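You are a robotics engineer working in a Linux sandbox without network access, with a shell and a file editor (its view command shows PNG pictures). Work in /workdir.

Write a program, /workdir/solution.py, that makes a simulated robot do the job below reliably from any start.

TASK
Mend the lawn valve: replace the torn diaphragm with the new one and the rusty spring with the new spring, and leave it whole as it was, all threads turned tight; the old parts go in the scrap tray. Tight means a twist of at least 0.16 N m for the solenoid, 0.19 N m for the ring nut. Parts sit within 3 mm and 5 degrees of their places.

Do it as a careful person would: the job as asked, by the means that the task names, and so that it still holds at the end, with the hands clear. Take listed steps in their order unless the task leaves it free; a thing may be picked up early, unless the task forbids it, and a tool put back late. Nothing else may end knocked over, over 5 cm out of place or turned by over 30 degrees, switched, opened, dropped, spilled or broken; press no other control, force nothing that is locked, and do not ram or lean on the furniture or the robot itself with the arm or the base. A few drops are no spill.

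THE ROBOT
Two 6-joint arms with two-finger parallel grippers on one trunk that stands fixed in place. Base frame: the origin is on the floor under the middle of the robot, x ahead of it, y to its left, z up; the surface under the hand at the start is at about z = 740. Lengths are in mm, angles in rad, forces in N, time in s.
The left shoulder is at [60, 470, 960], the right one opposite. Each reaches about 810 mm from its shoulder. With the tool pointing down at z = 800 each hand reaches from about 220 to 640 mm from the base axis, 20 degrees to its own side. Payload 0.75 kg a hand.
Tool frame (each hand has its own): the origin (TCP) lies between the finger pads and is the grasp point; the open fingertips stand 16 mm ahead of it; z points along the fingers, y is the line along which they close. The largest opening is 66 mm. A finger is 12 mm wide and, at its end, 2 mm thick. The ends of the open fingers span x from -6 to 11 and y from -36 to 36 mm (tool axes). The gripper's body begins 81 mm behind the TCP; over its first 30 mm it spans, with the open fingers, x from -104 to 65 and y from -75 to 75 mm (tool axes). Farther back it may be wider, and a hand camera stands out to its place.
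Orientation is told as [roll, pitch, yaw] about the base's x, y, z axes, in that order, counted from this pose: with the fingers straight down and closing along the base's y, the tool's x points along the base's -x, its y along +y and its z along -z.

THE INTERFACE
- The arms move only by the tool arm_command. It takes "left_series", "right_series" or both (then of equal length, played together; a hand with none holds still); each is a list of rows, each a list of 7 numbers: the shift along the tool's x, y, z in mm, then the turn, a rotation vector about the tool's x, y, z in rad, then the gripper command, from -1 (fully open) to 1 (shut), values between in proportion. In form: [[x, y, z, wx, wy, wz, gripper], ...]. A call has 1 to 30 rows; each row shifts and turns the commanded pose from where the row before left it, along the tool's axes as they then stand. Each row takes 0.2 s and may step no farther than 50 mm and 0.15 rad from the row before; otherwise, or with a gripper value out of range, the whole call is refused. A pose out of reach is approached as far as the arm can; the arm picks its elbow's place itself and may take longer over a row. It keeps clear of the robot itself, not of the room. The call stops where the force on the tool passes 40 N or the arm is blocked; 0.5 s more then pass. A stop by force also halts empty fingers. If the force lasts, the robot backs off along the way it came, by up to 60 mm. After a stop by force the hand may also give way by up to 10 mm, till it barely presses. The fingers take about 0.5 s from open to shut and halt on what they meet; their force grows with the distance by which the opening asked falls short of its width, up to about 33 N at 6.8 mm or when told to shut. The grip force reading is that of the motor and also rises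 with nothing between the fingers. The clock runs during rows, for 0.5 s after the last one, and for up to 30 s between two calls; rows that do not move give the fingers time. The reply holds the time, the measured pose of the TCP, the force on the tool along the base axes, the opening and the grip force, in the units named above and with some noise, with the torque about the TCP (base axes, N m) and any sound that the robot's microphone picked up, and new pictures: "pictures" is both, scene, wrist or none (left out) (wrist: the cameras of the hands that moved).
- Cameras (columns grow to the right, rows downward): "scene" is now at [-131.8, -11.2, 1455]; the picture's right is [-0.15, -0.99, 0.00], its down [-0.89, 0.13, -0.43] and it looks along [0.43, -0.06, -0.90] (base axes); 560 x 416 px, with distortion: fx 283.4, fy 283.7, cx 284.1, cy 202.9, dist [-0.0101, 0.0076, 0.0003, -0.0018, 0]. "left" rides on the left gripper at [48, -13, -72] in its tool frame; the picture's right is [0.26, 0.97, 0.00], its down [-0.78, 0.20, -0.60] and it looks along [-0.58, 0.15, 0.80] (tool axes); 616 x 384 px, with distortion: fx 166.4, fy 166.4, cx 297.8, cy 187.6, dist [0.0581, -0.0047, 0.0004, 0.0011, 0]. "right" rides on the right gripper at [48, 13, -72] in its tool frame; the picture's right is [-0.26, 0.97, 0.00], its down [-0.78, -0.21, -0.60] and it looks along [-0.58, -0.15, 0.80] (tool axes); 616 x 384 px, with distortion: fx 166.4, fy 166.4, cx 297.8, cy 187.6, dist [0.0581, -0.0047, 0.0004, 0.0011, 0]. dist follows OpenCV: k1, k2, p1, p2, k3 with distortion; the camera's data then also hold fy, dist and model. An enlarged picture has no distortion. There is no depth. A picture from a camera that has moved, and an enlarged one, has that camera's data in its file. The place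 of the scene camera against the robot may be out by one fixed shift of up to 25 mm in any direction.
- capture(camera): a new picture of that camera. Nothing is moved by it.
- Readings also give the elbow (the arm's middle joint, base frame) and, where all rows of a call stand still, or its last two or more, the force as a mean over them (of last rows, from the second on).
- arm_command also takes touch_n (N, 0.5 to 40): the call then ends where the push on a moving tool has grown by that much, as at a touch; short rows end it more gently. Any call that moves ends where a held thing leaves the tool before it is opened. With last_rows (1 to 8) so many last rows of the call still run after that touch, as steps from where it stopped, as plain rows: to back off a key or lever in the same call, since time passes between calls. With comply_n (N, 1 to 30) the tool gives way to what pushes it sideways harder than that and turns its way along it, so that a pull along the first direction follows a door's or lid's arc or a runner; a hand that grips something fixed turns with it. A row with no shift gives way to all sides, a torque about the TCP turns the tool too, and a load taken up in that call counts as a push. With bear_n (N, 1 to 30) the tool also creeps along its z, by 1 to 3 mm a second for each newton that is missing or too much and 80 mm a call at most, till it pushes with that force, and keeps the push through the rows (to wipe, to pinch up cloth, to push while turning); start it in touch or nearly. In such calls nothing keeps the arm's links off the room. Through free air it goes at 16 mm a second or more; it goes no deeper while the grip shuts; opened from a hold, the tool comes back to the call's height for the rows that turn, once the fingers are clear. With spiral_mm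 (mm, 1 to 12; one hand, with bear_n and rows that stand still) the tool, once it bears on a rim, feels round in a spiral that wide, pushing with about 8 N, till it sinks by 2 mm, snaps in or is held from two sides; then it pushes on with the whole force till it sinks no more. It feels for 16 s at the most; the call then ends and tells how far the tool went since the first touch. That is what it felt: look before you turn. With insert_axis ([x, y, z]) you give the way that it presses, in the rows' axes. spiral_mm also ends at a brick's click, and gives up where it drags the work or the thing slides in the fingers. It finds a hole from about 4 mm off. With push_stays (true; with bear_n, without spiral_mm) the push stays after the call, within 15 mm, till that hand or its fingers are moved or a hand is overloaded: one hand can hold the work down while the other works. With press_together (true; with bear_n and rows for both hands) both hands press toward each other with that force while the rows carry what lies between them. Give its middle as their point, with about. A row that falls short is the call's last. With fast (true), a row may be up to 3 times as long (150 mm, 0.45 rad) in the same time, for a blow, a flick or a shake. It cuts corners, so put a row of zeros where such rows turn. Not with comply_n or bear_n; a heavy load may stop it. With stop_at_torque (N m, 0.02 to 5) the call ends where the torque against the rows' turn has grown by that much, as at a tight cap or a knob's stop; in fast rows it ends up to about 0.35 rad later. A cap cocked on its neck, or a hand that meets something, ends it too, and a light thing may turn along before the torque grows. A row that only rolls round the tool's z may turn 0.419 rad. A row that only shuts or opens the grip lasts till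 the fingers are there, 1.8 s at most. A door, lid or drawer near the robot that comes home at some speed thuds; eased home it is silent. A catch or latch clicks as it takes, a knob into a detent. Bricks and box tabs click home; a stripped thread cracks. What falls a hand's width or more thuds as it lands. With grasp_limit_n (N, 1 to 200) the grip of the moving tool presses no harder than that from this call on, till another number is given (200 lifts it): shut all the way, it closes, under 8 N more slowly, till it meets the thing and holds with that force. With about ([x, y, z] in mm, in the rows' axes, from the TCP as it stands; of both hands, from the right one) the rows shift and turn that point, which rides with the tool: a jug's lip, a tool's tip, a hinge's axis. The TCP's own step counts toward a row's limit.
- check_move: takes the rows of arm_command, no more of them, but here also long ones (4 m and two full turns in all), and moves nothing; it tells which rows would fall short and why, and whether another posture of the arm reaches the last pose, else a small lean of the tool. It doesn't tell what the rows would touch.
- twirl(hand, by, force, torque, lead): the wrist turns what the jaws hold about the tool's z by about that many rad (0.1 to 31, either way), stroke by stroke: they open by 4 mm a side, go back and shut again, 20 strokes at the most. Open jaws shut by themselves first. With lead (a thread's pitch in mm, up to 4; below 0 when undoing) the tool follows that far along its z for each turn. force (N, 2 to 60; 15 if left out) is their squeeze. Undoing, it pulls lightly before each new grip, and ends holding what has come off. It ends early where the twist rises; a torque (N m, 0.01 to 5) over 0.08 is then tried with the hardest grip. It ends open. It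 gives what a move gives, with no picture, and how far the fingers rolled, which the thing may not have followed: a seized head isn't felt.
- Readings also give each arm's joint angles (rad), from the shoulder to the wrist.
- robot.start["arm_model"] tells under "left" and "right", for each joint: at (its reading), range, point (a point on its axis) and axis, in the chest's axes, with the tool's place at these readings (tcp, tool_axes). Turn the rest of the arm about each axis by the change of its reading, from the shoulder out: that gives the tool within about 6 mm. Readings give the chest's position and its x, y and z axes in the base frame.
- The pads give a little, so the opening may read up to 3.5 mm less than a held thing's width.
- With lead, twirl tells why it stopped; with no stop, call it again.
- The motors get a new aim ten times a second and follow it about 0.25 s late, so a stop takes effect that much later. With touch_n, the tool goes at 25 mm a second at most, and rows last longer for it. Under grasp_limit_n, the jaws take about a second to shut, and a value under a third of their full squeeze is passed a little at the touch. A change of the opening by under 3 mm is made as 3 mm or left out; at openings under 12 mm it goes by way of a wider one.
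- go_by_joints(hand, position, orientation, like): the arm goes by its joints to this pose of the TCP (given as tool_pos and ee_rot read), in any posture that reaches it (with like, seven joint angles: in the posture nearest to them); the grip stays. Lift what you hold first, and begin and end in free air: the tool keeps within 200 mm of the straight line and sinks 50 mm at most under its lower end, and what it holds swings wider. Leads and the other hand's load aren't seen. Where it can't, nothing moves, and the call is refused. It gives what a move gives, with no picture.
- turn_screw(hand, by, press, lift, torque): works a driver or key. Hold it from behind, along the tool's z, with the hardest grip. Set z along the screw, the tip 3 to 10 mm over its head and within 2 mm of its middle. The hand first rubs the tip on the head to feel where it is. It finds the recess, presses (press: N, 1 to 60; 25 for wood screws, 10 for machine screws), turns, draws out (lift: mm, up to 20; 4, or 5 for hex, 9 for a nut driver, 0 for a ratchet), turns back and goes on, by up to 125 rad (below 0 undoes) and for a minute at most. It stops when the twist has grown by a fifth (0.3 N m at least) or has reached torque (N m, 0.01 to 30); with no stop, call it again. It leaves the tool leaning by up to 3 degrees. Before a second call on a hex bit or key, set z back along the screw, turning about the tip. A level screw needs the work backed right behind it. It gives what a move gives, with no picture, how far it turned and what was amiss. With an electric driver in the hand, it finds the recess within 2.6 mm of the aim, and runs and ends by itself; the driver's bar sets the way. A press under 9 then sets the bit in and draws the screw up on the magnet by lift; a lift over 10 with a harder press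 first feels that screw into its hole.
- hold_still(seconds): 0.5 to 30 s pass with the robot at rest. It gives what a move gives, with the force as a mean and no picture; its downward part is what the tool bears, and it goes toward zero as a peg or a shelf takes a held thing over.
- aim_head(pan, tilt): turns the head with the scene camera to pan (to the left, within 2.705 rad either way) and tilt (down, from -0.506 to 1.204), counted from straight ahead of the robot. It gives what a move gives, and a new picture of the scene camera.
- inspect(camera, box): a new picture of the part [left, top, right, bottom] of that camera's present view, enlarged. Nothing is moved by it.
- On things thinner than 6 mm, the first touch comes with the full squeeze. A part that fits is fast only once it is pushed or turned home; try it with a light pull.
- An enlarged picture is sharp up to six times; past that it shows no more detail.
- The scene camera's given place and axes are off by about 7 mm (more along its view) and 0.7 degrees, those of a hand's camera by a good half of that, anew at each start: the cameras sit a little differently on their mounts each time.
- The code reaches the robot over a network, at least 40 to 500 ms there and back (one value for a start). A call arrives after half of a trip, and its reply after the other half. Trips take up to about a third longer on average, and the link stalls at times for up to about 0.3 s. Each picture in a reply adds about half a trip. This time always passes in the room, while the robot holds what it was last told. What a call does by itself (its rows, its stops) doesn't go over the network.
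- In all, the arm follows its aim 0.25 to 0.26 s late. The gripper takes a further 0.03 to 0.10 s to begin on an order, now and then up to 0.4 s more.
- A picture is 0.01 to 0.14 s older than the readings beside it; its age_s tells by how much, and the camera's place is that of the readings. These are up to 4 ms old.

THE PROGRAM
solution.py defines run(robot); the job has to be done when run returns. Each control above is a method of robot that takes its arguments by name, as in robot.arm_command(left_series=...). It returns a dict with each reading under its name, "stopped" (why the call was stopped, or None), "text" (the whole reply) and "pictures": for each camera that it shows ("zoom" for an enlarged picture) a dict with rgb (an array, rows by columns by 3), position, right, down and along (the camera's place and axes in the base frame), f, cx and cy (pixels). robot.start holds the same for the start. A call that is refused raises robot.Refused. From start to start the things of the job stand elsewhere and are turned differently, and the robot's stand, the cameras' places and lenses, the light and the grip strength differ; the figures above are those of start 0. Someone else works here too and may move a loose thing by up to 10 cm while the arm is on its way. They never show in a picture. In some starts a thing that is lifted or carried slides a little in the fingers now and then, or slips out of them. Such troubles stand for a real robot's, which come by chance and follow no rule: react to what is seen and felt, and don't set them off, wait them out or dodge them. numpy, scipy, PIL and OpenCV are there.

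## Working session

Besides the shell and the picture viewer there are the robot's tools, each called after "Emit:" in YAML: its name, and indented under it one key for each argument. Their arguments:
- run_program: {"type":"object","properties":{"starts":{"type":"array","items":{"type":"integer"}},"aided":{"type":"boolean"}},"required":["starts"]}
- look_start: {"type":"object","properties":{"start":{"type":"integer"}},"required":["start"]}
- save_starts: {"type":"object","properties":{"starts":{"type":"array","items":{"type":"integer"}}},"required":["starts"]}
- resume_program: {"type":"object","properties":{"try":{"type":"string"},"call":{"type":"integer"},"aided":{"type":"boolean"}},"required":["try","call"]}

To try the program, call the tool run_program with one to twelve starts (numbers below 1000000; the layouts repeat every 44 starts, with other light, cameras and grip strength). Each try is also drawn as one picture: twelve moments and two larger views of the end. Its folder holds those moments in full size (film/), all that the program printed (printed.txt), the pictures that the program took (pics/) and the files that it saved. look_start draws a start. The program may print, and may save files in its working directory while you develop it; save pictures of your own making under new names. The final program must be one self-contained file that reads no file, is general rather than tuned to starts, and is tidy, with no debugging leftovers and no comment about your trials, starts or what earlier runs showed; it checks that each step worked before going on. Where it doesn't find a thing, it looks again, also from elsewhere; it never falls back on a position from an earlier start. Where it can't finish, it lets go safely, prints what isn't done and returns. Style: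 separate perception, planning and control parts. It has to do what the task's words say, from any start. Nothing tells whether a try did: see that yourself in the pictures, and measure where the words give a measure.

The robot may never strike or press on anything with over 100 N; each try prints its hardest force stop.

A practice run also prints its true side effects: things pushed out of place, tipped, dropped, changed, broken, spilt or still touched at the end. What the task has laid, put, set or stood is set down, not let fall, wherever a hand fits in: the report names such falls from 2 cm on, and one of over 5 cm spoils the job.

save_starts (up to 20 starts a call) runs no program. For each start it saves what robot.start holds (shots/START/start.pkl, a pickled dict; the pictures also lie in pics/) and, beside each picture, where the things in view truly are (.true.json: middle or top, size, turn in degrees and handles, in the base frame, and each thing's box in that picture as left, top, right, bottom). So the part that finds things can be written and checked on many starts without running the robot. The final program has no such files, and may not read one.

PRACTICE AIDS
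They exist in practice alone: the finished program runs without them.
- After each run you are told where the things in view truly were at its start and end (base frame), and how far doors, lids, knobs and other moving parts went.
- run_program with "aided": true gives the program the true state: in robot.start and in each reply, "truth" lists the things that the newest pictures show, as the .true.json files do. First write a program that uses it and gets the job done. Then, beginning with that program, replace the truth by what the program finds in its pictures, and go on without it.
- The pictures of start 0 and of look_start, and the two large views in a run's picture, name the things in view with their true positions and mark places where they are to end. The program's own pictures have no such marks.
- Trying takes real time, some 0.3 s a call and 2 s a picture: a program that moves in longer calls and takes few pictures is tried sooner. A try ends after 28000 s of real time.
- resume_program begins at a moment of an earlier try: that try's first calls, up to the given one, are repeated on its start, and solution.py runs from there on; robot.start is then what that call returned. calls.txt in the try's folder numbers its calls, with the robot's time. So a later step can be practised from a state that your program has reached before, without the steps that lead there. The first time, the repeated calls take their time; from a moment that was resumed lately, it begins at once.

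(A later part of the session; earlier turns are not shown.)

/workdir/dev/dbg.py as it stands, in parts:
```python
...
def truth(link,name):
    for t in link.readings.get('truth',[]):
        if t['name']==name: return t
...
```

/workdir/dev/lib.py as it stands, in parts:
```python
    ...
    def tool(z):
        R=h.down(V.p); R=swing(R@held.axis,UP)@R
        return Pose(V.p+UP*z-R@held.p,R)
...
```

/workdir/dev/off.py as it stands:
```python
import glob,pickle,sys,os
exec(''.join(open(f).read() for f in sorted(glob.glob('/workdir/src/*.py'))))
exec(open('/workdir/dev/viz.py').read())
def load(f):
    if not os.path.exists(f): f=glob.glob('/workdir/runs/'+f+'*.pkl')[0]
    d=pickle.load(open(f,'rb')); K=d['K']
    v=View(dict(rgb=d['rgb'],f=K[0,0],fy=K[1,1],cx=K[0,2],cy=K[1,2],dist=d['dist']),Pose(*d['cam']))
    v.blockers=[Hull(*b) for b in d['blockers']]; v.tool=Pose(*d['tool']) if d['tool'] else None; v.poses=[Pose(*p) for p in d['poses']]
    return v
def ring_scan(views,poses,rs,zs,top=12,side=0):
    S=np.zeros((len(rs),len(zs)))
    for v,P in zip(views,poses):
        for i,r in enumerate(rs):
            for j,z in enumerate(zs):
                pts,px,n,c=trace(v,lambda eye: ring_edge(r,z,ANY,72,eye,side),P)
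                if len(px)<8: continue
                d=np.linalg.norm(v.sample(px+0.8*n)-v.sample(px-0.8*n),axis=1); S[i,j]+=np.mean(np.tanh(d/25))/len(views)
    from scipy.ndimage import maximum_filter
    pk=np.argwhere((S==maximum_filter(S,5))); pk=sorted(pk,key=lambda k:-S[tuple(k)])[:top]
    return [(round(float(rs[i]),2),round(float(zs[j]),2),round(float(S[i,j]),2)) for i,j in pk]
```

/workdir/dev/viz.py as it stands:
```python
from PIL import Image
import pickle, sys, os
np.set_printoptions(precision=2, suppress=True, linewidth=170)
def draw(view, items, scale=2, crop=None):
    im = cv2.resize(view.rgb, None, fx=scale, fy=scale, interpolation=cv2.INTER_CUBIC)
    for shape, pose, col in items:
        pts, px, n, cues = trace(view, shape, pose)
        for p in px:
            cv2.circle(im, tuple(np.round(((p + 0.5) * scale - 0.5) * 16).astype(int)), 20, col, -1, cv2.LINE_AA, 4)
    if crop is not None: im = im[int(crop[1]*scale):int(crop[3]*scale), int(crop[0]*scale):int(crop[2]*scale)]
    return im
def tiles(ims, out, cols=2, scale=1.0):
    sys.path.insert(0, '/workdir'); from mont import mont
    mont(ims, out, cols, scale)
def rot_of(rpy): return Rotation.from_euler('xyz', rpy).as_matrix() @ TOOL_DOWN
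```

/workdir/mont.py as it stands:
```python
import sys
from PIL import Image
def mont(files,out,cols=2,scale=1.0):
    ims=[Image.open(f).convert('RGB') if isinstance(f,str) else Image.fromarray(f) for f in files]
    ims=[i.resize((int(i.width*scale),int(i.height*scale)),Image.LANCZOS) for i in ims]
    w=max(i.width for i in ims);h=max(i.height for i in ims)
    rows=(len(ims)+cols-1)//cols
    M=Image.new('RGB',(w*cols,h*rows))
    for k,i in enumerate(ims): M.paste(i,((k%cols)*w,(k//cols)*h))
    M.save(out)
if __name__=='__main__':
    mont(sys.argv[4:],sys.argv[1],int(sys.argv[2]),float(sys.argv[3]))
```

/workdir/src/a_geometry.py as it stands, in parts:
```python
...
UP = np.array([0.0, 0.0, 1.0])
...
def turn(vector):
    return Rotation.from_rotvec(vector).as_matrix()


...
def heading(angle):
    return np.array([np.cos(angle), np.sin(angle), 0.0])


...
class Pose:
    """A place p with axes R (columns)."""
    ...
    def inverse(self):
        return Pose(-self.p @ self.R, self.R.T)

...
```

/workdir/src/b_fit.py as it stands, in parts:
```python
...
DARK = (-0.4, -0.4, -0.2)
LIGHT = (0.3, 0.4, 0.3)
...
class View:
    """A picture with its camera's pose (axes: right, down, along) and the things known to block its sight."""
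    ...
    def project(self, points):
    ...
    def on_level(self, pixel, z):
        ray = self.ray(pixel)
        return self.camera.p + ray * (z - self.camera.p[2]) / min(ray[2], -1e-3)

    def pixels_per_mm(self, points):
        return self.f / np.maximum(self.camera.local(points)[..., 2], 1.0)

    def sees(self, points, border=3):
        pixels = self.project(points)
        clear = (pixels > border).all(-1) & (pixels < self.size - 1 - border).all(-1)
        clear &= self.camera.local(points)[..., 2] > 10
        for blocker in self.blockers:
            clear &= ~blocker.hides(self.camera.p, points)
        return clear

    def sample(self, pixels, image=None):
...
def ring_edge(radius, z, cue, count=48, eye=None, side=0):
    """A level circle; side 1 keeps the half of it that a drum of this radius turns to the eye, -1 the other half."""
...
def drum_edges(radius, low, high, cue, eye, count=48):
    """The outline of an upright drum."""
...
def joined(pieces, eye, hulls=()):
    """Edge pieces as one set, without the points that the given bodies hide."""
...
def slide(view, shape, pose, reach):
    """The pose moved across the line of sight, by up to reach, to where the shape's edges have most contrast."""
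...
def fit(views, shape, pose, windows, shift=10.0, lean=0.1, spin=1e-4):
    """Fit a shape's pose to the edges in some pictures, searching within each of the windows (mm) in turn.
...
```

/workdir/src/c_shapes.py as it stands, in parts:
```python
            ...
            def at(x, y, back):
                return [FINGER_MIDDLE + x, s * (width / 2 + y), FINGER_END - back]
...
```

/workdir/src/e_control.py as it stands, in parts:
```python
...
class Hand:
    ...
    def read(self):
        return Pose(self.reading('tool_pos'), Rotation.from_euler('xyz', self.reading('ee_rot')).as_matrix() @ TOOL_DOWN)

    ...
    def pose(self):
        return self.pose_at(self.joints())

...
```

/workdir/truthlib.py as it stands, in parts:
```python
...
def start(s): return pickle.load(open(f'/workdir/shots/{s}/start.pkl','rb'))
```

View /workdir/view/a.png

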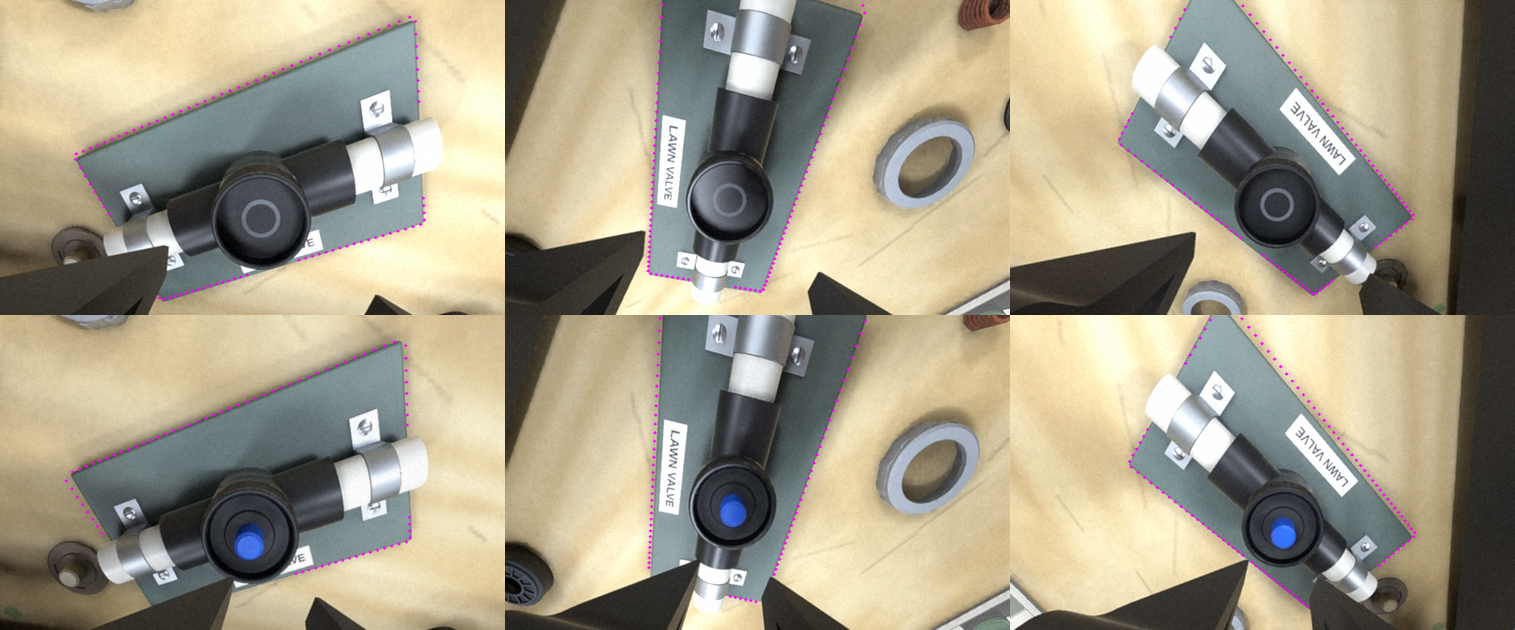

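```bash
cd /workdir && cat > dev/an11.py <<'EOF'
exec(open('/workdir/dev/off.py').read())
def bias(views,poses,tag):
    A=[];b=[]
    for v,P in zip(views,poses):
        A.append(np.hstack([np.eye(2),v.tool.R[:2,:2]])); b.append(P[:2])
    x,res,_,_=np.linalg.lstsq(np.vstack(A),np.concatenate(b),rcond=None)
    return x,np.sqrt(res)
W=[load('017_start0/z_%03d'%i) for i in (2,5,8)]; Z=[load('017_start0/z_%03d'%i) for i in (3,6,9)]
Ps=[fit([v],valve_body,v.poses[0],(2,1.5,1),20,0.1,0.1).pose for v in W]
print('plate',bias(W,[P.p for P in Ps],''),[P.p[2].round(2) for P in Ps])
print('axis',bias(W,[np.degrees(P.axis) for P in Ps],''))
print('plate@60',bias(W,[P.at([0,0,60]) for P in Ps],''))
sh=lambda eye: joined([ring_edge(9.9,60,LIGHT),ring_edge(7.8,60,DARK)],eye)
S=[fit([v],sh,P,(3,1,.6),5,1e-4).pose for v,P in zip(Z,Ps)]
print('seat',bias(Z,[P.at([0,0,60]) for P in S],''),[P.p[2].round(2) for P in S])
for z in (735,738,740,742):
    S2=[fit([v],sh,Pose(v.on_level(v.project(P.at([0,0,60])),z+60)-UP*60,P.R),(.6,),(5,5,.001),1e-4).pose for v,P in zip(Z,S)]
    print('seat z',z,bias(Z,[P.at([0,0,60]) for P in S2],''))
print([ (v.tool.inverse()@v.camera).p for v in W][0])
EOF
python3 dev/an11.py; grep -n "cal\|mount" runs/018_start*/printed.txt runs/018_start*/log.txt 2>/dev/null| head -30
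```

```text
plate (array([304.65, -12.81,  -1.69,   0.08]), array([0.21])) [np.float64(738.1), np.float64(737.83), np.float64(738.1)]
axis (array([ 0.3 , -0.25,  0.3 , -0.03]), array([0.14]))
plate@60 (array([304.96, -13.07,  -1.38,   0.05]), array([0.26]))
seat (array([304.89, -13.27,  -0.64,  -0.1 ]), array([0.15])) [np.float64(738.26), np.float64(738.05), np.float64(738.6)]
seat z 735 (array([304.93, -13.26,  -1.64,   0.22]), array([0.16]))
seat z 738 (array([304.89, -13.22,  -0.73,  -0.07]), array([0.13]))
seat z 740 (array([304.96, -13.27,  -0.03,  -0.25]), array([0.21]))
seat z 742 (array([305.07, -13.42,   0.64,  -0.48]), array([0.19]))
[ 53.51 -16.88 -72.51]
runs/018_start0/printed.txt:3:[  8    12s] cal right True [ 46.81   9.64 -69.55] [ 0.   -0.33  0.13]
runs/018_start0/printed.txt:6:[ 14    22s] cal left True [ 53.51 -16.86 -72.51] [-0.1  -0.01  0.14]
runs/018_start1/printed.txt:3:[  8    10s] cal right True [ 43.55  13.96 -72.54] [-0.1  -0.38  0.27]
runs/018_start1/printed.txt:6:[ 14    17s] cal left True [ 49.61 -14.59 -71.57] [ 0.06 -0.06 -0.21]
runs/018_start11/printed.txt:3:[  8    10s] cal right True [ 51.74  16.81 -75.74] [-0.29 -0.21  0.27]
runs/018_start11/printed.txt:6:[ 14    18s] cal left True [ 49.7  -16.46 -73.12] [-0.11 -0.33 -0.17]
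runs/018_start16/printed.txt:3:[  8    10s] cal right True [ 50.24  12.   -74.74] [-0.03 -0.18  0.34]
runs/018_start16/printed.txt:6:[ 14    17s] cal left True [ 46.44  -8.71 -67.3 ] [-0.14 -0.22 -0.12]
runs/018_start17/printed.txt:3:[  8    10s] cal right True [ 48.51   8.52 -72.29] [ 0.14 -0.19  0.29]
runs/018_start17/printed.txt:6:[ 14    19s] cal left True [ 50.07 -14.35 -71.02] [ 0.26 -0.37 -0.34]
runs/018_start23/printed.txt:3:[  8    10s] cal right True [ 45.61  11.21 -73.54] [-0.09 -0.07  0.04]
runs/018_start23/printed.txt:6:[ 14    17s] cal left True [ 48.34 -15.27 -72.95] [ 0.47 -0.25 -0.46]
runs/018_start24/printed.txt:3:[  8    10s] cal right True [ 41.72   9.45 -69.75] [ 0.   -0.48 -0.18]
runs/018_start24/printed.txt:6:[ 14    17s] cal left True [ 50.92 -11.1  -71.94] [-0.11 -0.42 -0.07]
runs/018_start3/printed.txt:3:[  8    12s] cal right True [ 49.3   16.4  -74.06] [ 0.09 -0.27 -0.02]
runs/018_start3/printed.txt:6:[ 14    21s] cal left True [ 41.1  -16.08 -70.21] [ 0.31 -0.56 -0.6 ]
runs/018_start30/printed.txt:3:[  8    11s] cal right True [ 42.19  12.1  -62.74] [-0.03 -0.43  0.1 ]
runs/018_start30/printed.txt:6:[ 14    19s] cal left True [ 48.85 -13.91 -72.14] [ 0.33 -0.36 -0.39]
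runs/018_start35/printed.txt:3:[  8    12s] cal right True [ 46.11  14.02 -67.52] [ 0.06 -0.21 -0.08]
runs/018_start35/printed.txt:6:[ 14    21s] cal left True [ 47.88 -11.06 -68.09] [ 0.12 -0.05 -0.24]
runs/018_start39/printed.txt:3:[  8    10s] cal right True [ 47.81   8.2  -72.44] [ 0.49  0.07 -0.86]
runs/018_start39/printed.txt:6:[ 14    18s] cal left True [ 45.89 -13.38 -74.87] [ 0.14 -0.43 -0.36]
runs/018_start5/printed.txt:3:[  8    10s] cal right True [ 47.37  16.38 -71.86] [-0.   -0.26  0.06]
runs/018_start5/printed.txt:6:[ 14    16s] cal left True [ 48.66 -14.19 -72.85] [-0.15 -0.41  0.03]
```

```bash
cd /workdir && cat > dev/an12.py <<'EOF'
exec(open('/workdir/dev/off.py').read())
ims=[]
for s in (0,3,11,17,24,30):
    vs=[load(f) for f in sorted(glob.glob(f'/workdir/runs/018_start{s}/z_*tile.pkl'))]
    xs=np.arange(720,140,-1.5); ys=np.arange(720,-720,-1.5)
    G=np.stack([*np.meshgrid(xs,ys,indexing='ij'),np.full((len(xs),len(ys)),740.)],-1)
    im=np.zeros(G.shape)
    for v in [load(f'018_start{s}/z_003')]+vs:
        ok=v.sees(G,1); im[ok]=v.sample(v.project(G))[ok]
    ims.append(im.astype(np.uint8))
tiles(ims,'/workdir/view/a.png',2,0.82)
EOF
python3 dev/an12.py
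```

```text
(no output)
```

View /workdir/view/a.png

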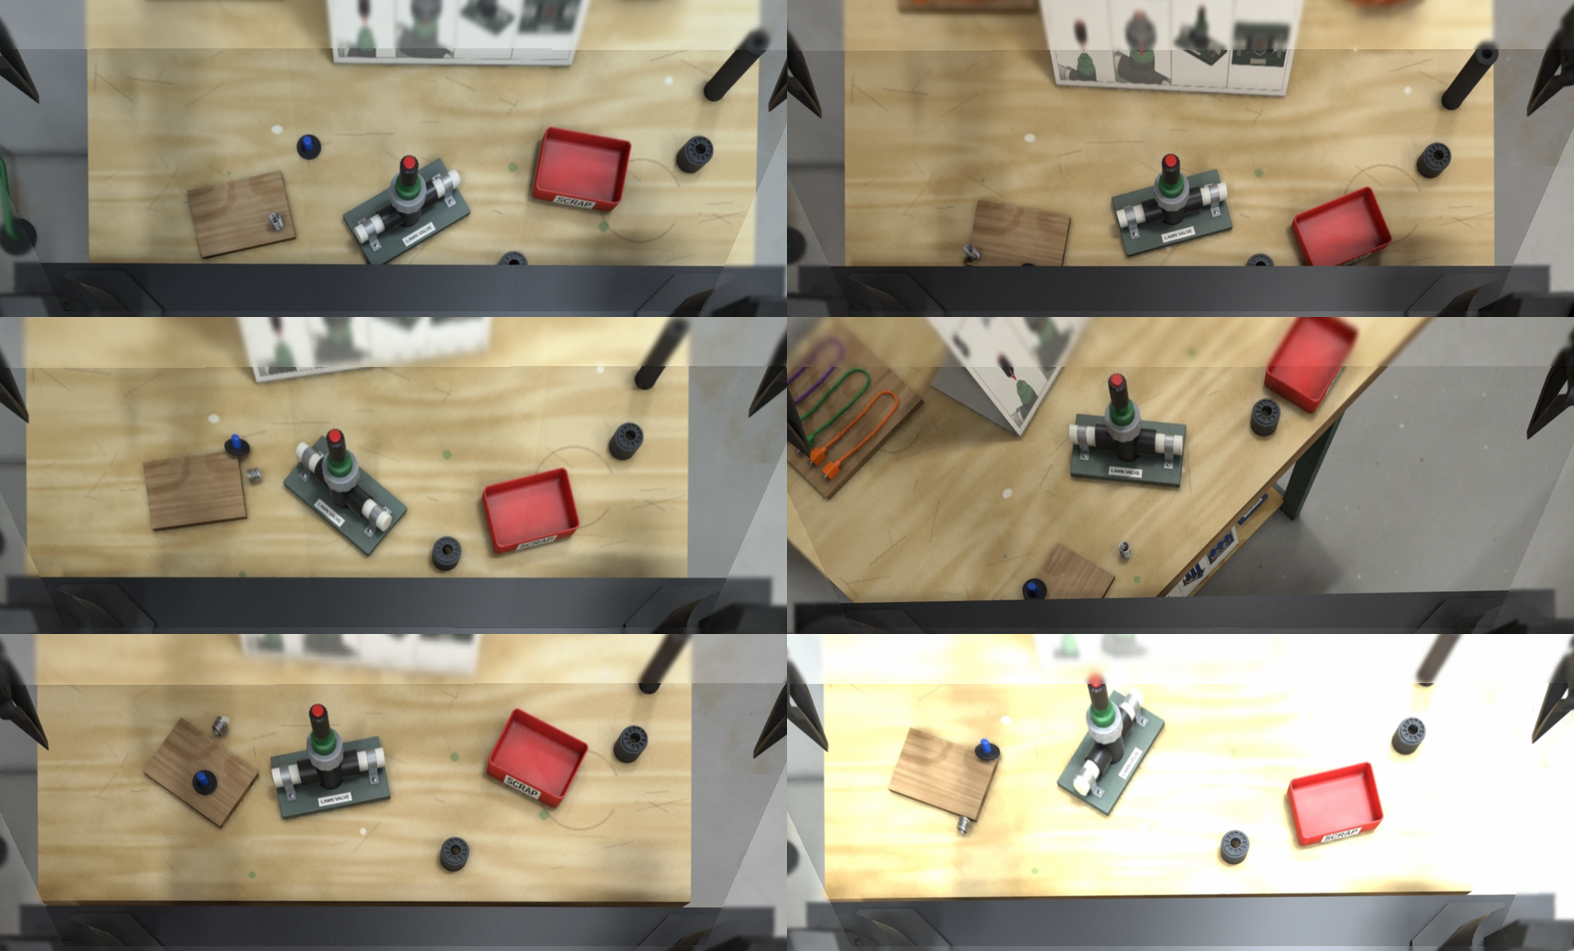

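```bash
cd /workdir && cat > dev/an13.py <<'EOF'
exec(open('/workdir/dev/off.py').read())
import copy
def disc(d): 
    n=int(d)//2*2+1; return cv2.getStructuringElement(cv2.MORPH_ELLIPSE,(n,n))
def wiry(view,place):
    scale=float(view.pixels_per_mm(place))
    grey=np.log(cv2.GaussianBlur(view.rgb.astype(np.float32).mean(2),(0,0),max(0.7,0.15*scale))+15)
    g=np.hypot(cv2.Sobel(grey,-1,1,0),cv2.Sobel(grey,-1,0,1))/8*scale
    g=cv2.morphologyEx(cv2.morphologyEx(g,cv2.MORPH_CLOSE,disc(max(3,2.0*scale))),cv2.MORPH_OPEN,disc(max(3,2.5*scale)))
    t=255*np.tanh((g/0.35)**2)
    v=copy.copy(view); v.smooth=cv2.GaussianBlur(np.dstack([t]*3).astype(np.float32),(0,0),1.2); return v
def sp(eye): return joined(drum_edges(9.6,0.8,22.2,LIGHT,eye),eye)
ims=[]
items=[(glob.glob(f'/workdir/runs/018_start{s}/z_*spr_near.pkl')[0],pickle.load(open(f'/workdir/runs/018_start{s}/truth.pkl','rb'))['new spring']) for s in (0,1,3,5,11,16,17,23,24,30,35,39)]
for f,t in items:
    v=load(f); c=np.array(t['centre'],float); w=wiry(v,c)
    best=None
    starts=[np.eye(3)] if t['tilt']<40 else [turn(heading(a)*np.pi/2) for a in np.arange(6)*np.pi/6]
    for R in starts:
        P=Pose(c-R[:,2]*11.5,R); F=fit([w],sp,slide(w,sp,P,20),(3,1.5,.8),8,0.01 if t['tilt']<40 else 0.3)
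        if best is None or F.share>best.share: best=F
    print(f[14:28],best.pose.at([0,0,11.5])-c,round(best.share,2),np.degrees(best.pose.tilt).round(1))
    w.rgb=(0.5*w.smooth+0.5*v.rgb).astype(np.uint8)
    px=v.project(best.pose.at([0,0,11.5])).astype(int); x0,y0=np.clip(px-[110,110],0,[616-220,384-220])
    ims.append(draw(w,[(sp,best.pose,(255,0,255))],1,(x0,y0,x0+220,y0+220)))
for f,c in (('017_start0/z_066',None),('017_start0/z_092',1),('017_start0/z_095',1),('017_start0/z_098',1)):
    v=load(f); P=v.poses[0]; c=P.p+UP*(12 if c is None else 80); w=wiry(v,c); w.rgb=(0.5*w.smooth+0.5*v.rgb).astype(np.uint8)
    ims.append(cv2.resize(w.rgb[:,116:500],(220,220)))
tiles(ims,'/workdir/view/a.png',6,1.15)
EOF
python3 dev/an13.py
```

```text
018_start0/z_0 [1.82 0.4  0.06] 0.77 0.0
018_start1/z_0 [-1.24 -1.94  0.9 ] 0.72 0.3
018_start3/z_0 [-0.86 -3.66 -1.15] 0.73 0.2
018_start5/z_0 [ 2.24 -4.49 -0.69] 0.91 0.2
018_start11/z_ [ 0.17 -3.21 -2.32] 0.86 91.6
018_start16/z_ [0.55 0.06 2.2 ] 0.67 0.3
018_start17/z_ [ 1.7  -2.99  0.66] 0.61 0.1
018_start23/z_ [ 7.82  2.39 -0.64] 0.83 0.3
018_start24/z_ [ 2.47 -1.99 -6.84] 0.83 101.2
018_start30/z_ [1.74 2.11 2.96] 0.61 95.8
018_start35/z_ [2.13 0.36 6.81] 0.8 0.2
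018_start39/z_ [ 4.65  1.28 -1.93] 0.77 0.6
```

View /workdir/view/a.png

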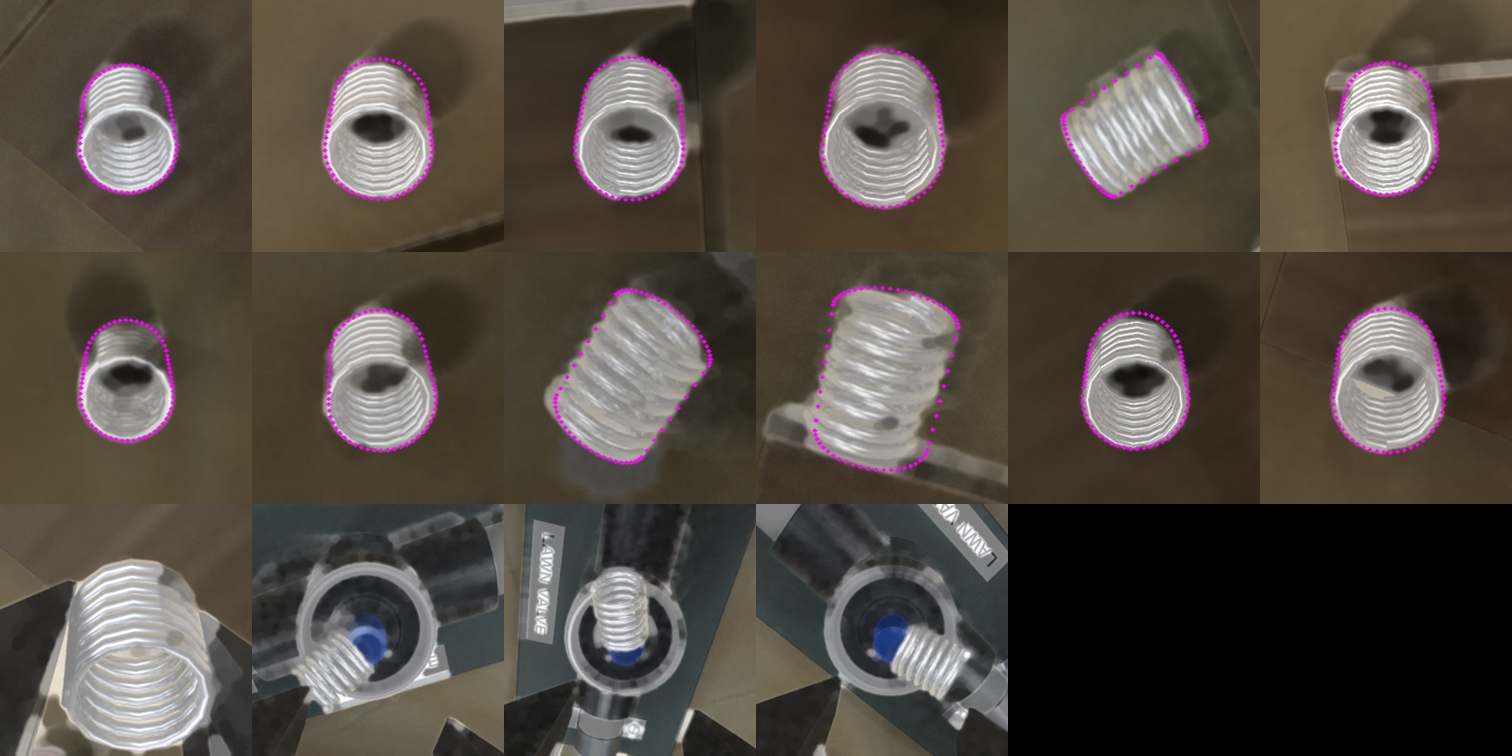

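```bash
cd /workdir
python3 - <<'EOF'
import pickle,numpy as np
s=pickle.load(open('/workdir/shots/0/start.pkl','rb'))
print(np.round(s['arm_model']['left']['range'],2).tolist()); print(np.round(s['arm_model']['left']['point']).tolist(), s['arm_model']['left']['tcp'])
EOF
python3 mont.py view/a.png 3 0.8 $(for s in 0 3 17 24 30 39; do ls runs/018_start$s/z_*tray.png; done); tail -30 runs/017_start0/printed.txt | cut -c1-250
```

```text
[[-3.05, 3.05], [-1.82, 1.22], [0.0, 0.0], [0.03, 3.11], [-3.05, 3.05], [-1.83, 2.2], [-3.05, 3.05]]
[[60.0, 470.0, -48.0], [60.0, 470.0, 0.0], [60.0, 470.0, 0.0], [126.0, 355.0, 276.0], [225.0, 183.0, 296.0], [274.0, 96.0, 306.0], [273.0, 98.0, 202.0]] [272.1, 99.8, 106.7]
[116   631s] held before [ 0.46 -0.24 56.62]
[117   632s] gripped left [454.6 289.1 795.6] tilt [-0.05 -0.04] w 26.6 33.1 F [ 2.6 -0.6 -0.1] M [ 0.03  0.1  -0.04] lag [  6 -13  -1 -10   3   9] q6 0.04
[119   633s] bonnet_held [450.88 290.61 787.07] share 1.00 113 tilt [-0.23  0.02] in tool [ 0.48  0.02 57.04]
[120   633s]    T: valve bonnet [448.0, 291.0, 808.0] y-22.0 t0
[123   640s] valve [303.33 -14.18 737.85] share 0.77 87 tilt 0.70 twist [ 6.13 -0.15]
[135   655s] 12 left [304. -16. 887.] tilt [0.13 0.03] w 26.6 33.2 F [  6.6 -13.   -2.1] M [ 0.1  -0.06  0.01] lag [  5 -26  -5   5   4  -1] q6 0.04
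[135   655s] part [ 0.45 -1.25 92.11]
[136   655s]    T: lawn valve body [302.0, -12.0, 775.0] y-60.0 t0 | valve bonnet [300.0, -12.0, 854.0] y-61.0 t1
[138   658s] to 84 left [303.  -15.6 882.6] tilt [-0.1   0.08] w 26.6 33.2 F [-1.   3.8  2.5] M [ 0.01 -0.03 -0.06] lag [ 4  2 -5  2  3  4] q6 0.04
[138   658s] part [-0.6  -1.09 87.71]
[139   658s]    T: valve bonnet [300.0, -12.0, 849.0] y-60.0 t1
[140   660s] to 64 left [307.9 -22.9 878.7] tilt [-2.29 -1.21] w 26.6 33.2 F [ 2.7 -5.5 12.9] M [0.12 0.3  0.1 ] lag [ 6 26 19 -2  6 -2] q6 0.04
[140   660s] part [  5.58 -10.56  83.85]
[141   660s]    T: valve bonnet [304.0, -18.0, 845.0] y-59.0 t4
[142   663s] to 60 left [308.4 -22.2 871.3] tilt [-2.33 -1.54] w 26.4 33.0 F [  5.5 -13.1  23.5] M [-0.11  0.32  0.06] lag [ 5 51 27  3 26  1] q6 0.05
[142   663s] part [ 6.41 -9.9  76.46]
[143   663s]    T: valve bonnet [301.0, -11.0, 841.0] y-53.0 t23
[144   665s] SOUND heard: thud
[145   665s]    T: valve bonnet [271.0, -165.0, 763.0] y115.0 t101
[148   671s] bon -2.1 [301.18 -13.63 737.91] tilt [0.15 1.  ] 0.9607843137254902
[151   678s] bon 0 [303.88 -15.06 738.35] tilt [-0.3   0.78] 0.9690721649484536
[154   684s] bon 2.1 [304.03 -11.64 737.87] tilt [0.27 0.69] 1.0
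[159   694s] nut_t [404.28  85.1  737.34] share 0.96 112 tilt [-0.08  0.22] in tool [-0.67 -2.18 64.34]
[167   704s] 8 left [404.8  85.1 775.2] tilt [ 0.78 -0.4 ] w 66.0 0.0 F [ 5.8 -5.7 -3.9] M [ 0.   -0.08 -0.05] lag [  6 -28  -1   2  14   2] q6 0.05
[169   707s] 2 left [404.3  84.8 755.3] tilt [-0.05  0.06] w 66.0 0.1 F [-2.1  2.5  2.4] M [ 0.05  0.08 -0.07] lag [  0  -5   1 -10   5   9] q6 0.03
[169   707s] held before [ 0.24  0.21 17.96]
[170   709s] gripped left [404.7  85.2 755.3] tilt [ 0.07 -0.07] w 58.3 32.6 F [-2.3  1.6 -0.7] M [-0.1  -0.02 -0.04] lag [  3 -16  -4  -4   8   2] q6 0.04
[172   711s] nut_held [403.64  87.05 784.81] share 0.97 112 tilt [0.22 0.32] in tool [ 0.01  0.04 17.97]
[173   711s]    T: ring nut [401.0, 89.0, 798.0] y65.0 t1
[173   711s] stashed at call 173
```

View /workdir/view/a.png

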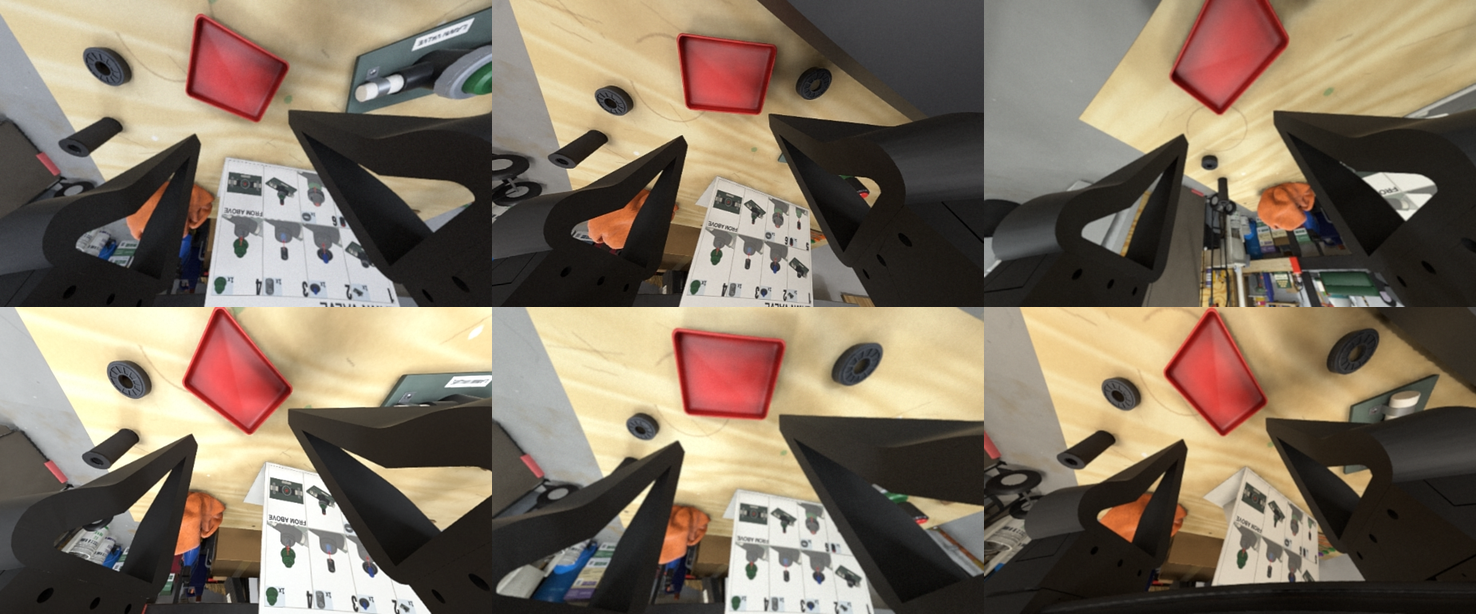

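```bash
cd /workdir && ls runs/016_start0/*.png runs/015_start0/*.png runs/014_start0/*.png | tr '\n' ' '; ls runs/016_start0/pics | head -50 | tr '\n' ' '
```

```text
runs/014_start0/film.png runs/014_start0/z_002_valve.png runs/014_start0/z_005_valve.png runs/014_start0/z_028_nut.png runs/014_start0/z_031_nut.png runs/014_start0/z_034_nut.png runs/014_start0/z_037_nut.png runs/014_start0/z_050_nut_t.png runs/014_start0/z_052_nut_t.png runs/014_start0/z_055_valve.png runs/014_start0/z_056_bon.png runs/014_start0/z_060_valve.png runs/014_start0/z_061_bon.png runs/015_start0/film.png runs/015_start0/z_022_bon.png runs/015_start0/z_025_bon.png runs/015_start0/z_032_bon.png runs/015_start0/z_033_s.png runs/015_start0/z_036_s.png runs/015_start0/z_046_bon_t.png runs/015_start0/z_048_bon_t.png runs/015_start0/z_051_valve.png runs/015_start0/z_052_in.png runs/015_start0/z_055_valve.png runs/015_start0/z_056_in.png runs/015_start0/z_060_in.png runs/016_start0/film.png runs/016_start0/z_002_rusty_in.png runs/016_start0/z_018_rusty_held.png runs/016_start0/z_028_rusty_t.png runs/016_start0/z_030_rusty_t.png runs/016_start0/z_035_torn_in.png runs/016_start0/z_058_torn_held.png runs/016_start0/z_068_torn_t.png runs/016_start0/z_070_torn_t.png runs/016_start0/z_073_valve.png runs/016_start0/z_074_empty.png runs/016_start0/z_080_empty.png runs/016_start0/z_082_spr_t.png runs/016_start0/z_084_spr_t.png runs/016_start0/z_087_dia_t.png runs/016_start0/z_089_dia_t.png 279_scene.json 279_scene.png 281_zoom.json 281_zoom.png 292_scene.json 292_scene.png 294_scene.json 294_scene.png 296_scene.json 296_scene.png 297_zoom.json 297_zoom.png 303_scene.json 303_scene.png 305_scene.json 305_scene.png 307_zoom.json 307_zoom.png 309_zoom.json 309_zoom.png 314_zoom.json 314_zoom.png 333_scene.json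 333_scene.png 335_scene.json 335_scene.png 337_scene.json 337_scene.png 338_zoom.json 338_zoom.png 344_scene.json 344_scene.png 346_scene.json 346_scene.png 348_zoom.json 348_zoom.png 350_zoom.json 350_zoom.png 353_zoom.json 353_zoom.png 354_zoom.json 354_zoom.png 360_zoom.json 360_zoom.png 362_zoom.json 362_zoom.png 364_zoom.json 364_zoom.png 368_zoom.json 368_zoom.png 
```

```bash
cd /workdir/runs && python3 ../mont.py ../view/a.png 4 0.62 016_start0/z_002_rusty_in.png 016_start0/z_018_rusty_held.png 016_start0/z_028_rusty_t.png 016_start0/z_035_torn_in.png 016_start0/z_058_torn_held.png 016_start0/z_068_torn_t.png 014_start0/z_028_nut.png 014_start0/z_050_nut_t.png 015_start0/z_046_bon_t.png 014_start0/z_056_bon.png 017_start0/z_172_nut_held.png 014_start0/z_005_valve.png; python3 - <<'EOF'
from PIL import Image; import numpy as np, cv2
def km(f,k=5):
    a=np.array(Image.open(f).convert('RGB'))[90:300,200:420].reshape(-1,3).astype(np.float32)
    _,l,c=cv2.kmeans(a,k,None,(3,20,.5),2,cv2.KMEANS_PP_CENTERS)
    print(f[11:],[(tuple(int(x) for x in c[i]),round(float((l==i).mean()),2)) for i in np.argsort(c.sum(1))])
for f in ('016_start0/z_028_rusty_t.png','016_start0/z_068_torn_t.png','014_start0/z_050_nut_t.png','015_start0/z_046_bon_t.png','018_start5/z_024_spr_near.png','018_start24/z_024_spr_near.png'):
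    try: km(f,6)
    except Exception as e: print(e)
EOF
```

```text
z_028_rusty_t.png [((46, 31, 24), 0.07), ((90, 58, 48), 0.11), ((136, 93, 74), 0.09), ((153, 139, 107), 0.09), ((187, 169, 132), 0.22), ((218, 200, 162), 0.42)]
z_068_torn_t.png [((33, 28, 22), 0.13), ((57, 51, 43), 0.2), ((79, 72, 63), 0.27), ((106, 96, 81), 0.21), ((140, 128, 102), 0.1), ((169, 154, 122), 0.09)]
z_050_nut_t.png [((66, 61, 51), 0.15), ((112, 104, 88), 0.23), ((137, 129, 111), 0.22), ((186, 169, 134), 0.15), ((154, 163, 176), 0.14), ((180, 191, 207), 0.1)]
z_046_bon_t.png [((45, 53, 44), 0.21), ((68, 79, 59), 0.17), ((72, 125, 87), 0.14), ((196, 53, 52), 0.1), ((132, 124, 96), 0.06), ((210, 193, 153), 0.32)]
z_024_spr_near.png [((29, 22, 15), 0.07), ((75, 60, 44), 0.21), ((98, 79, 55), 0.22), ((125, 100, 69), 0.26), ((153, 124, 86), 0.23), ((189, 181, 177), 0.02)]
/z_024_spr_near.png [((36, 30, 20), 0.11), ((58, 50, 35), 0.28), ((81, 73, 58), 0.15), ((107, 94, 71), 0.16), ((129, 115, 85), 0.23), ((138, 135, 126), 0.07)]
```

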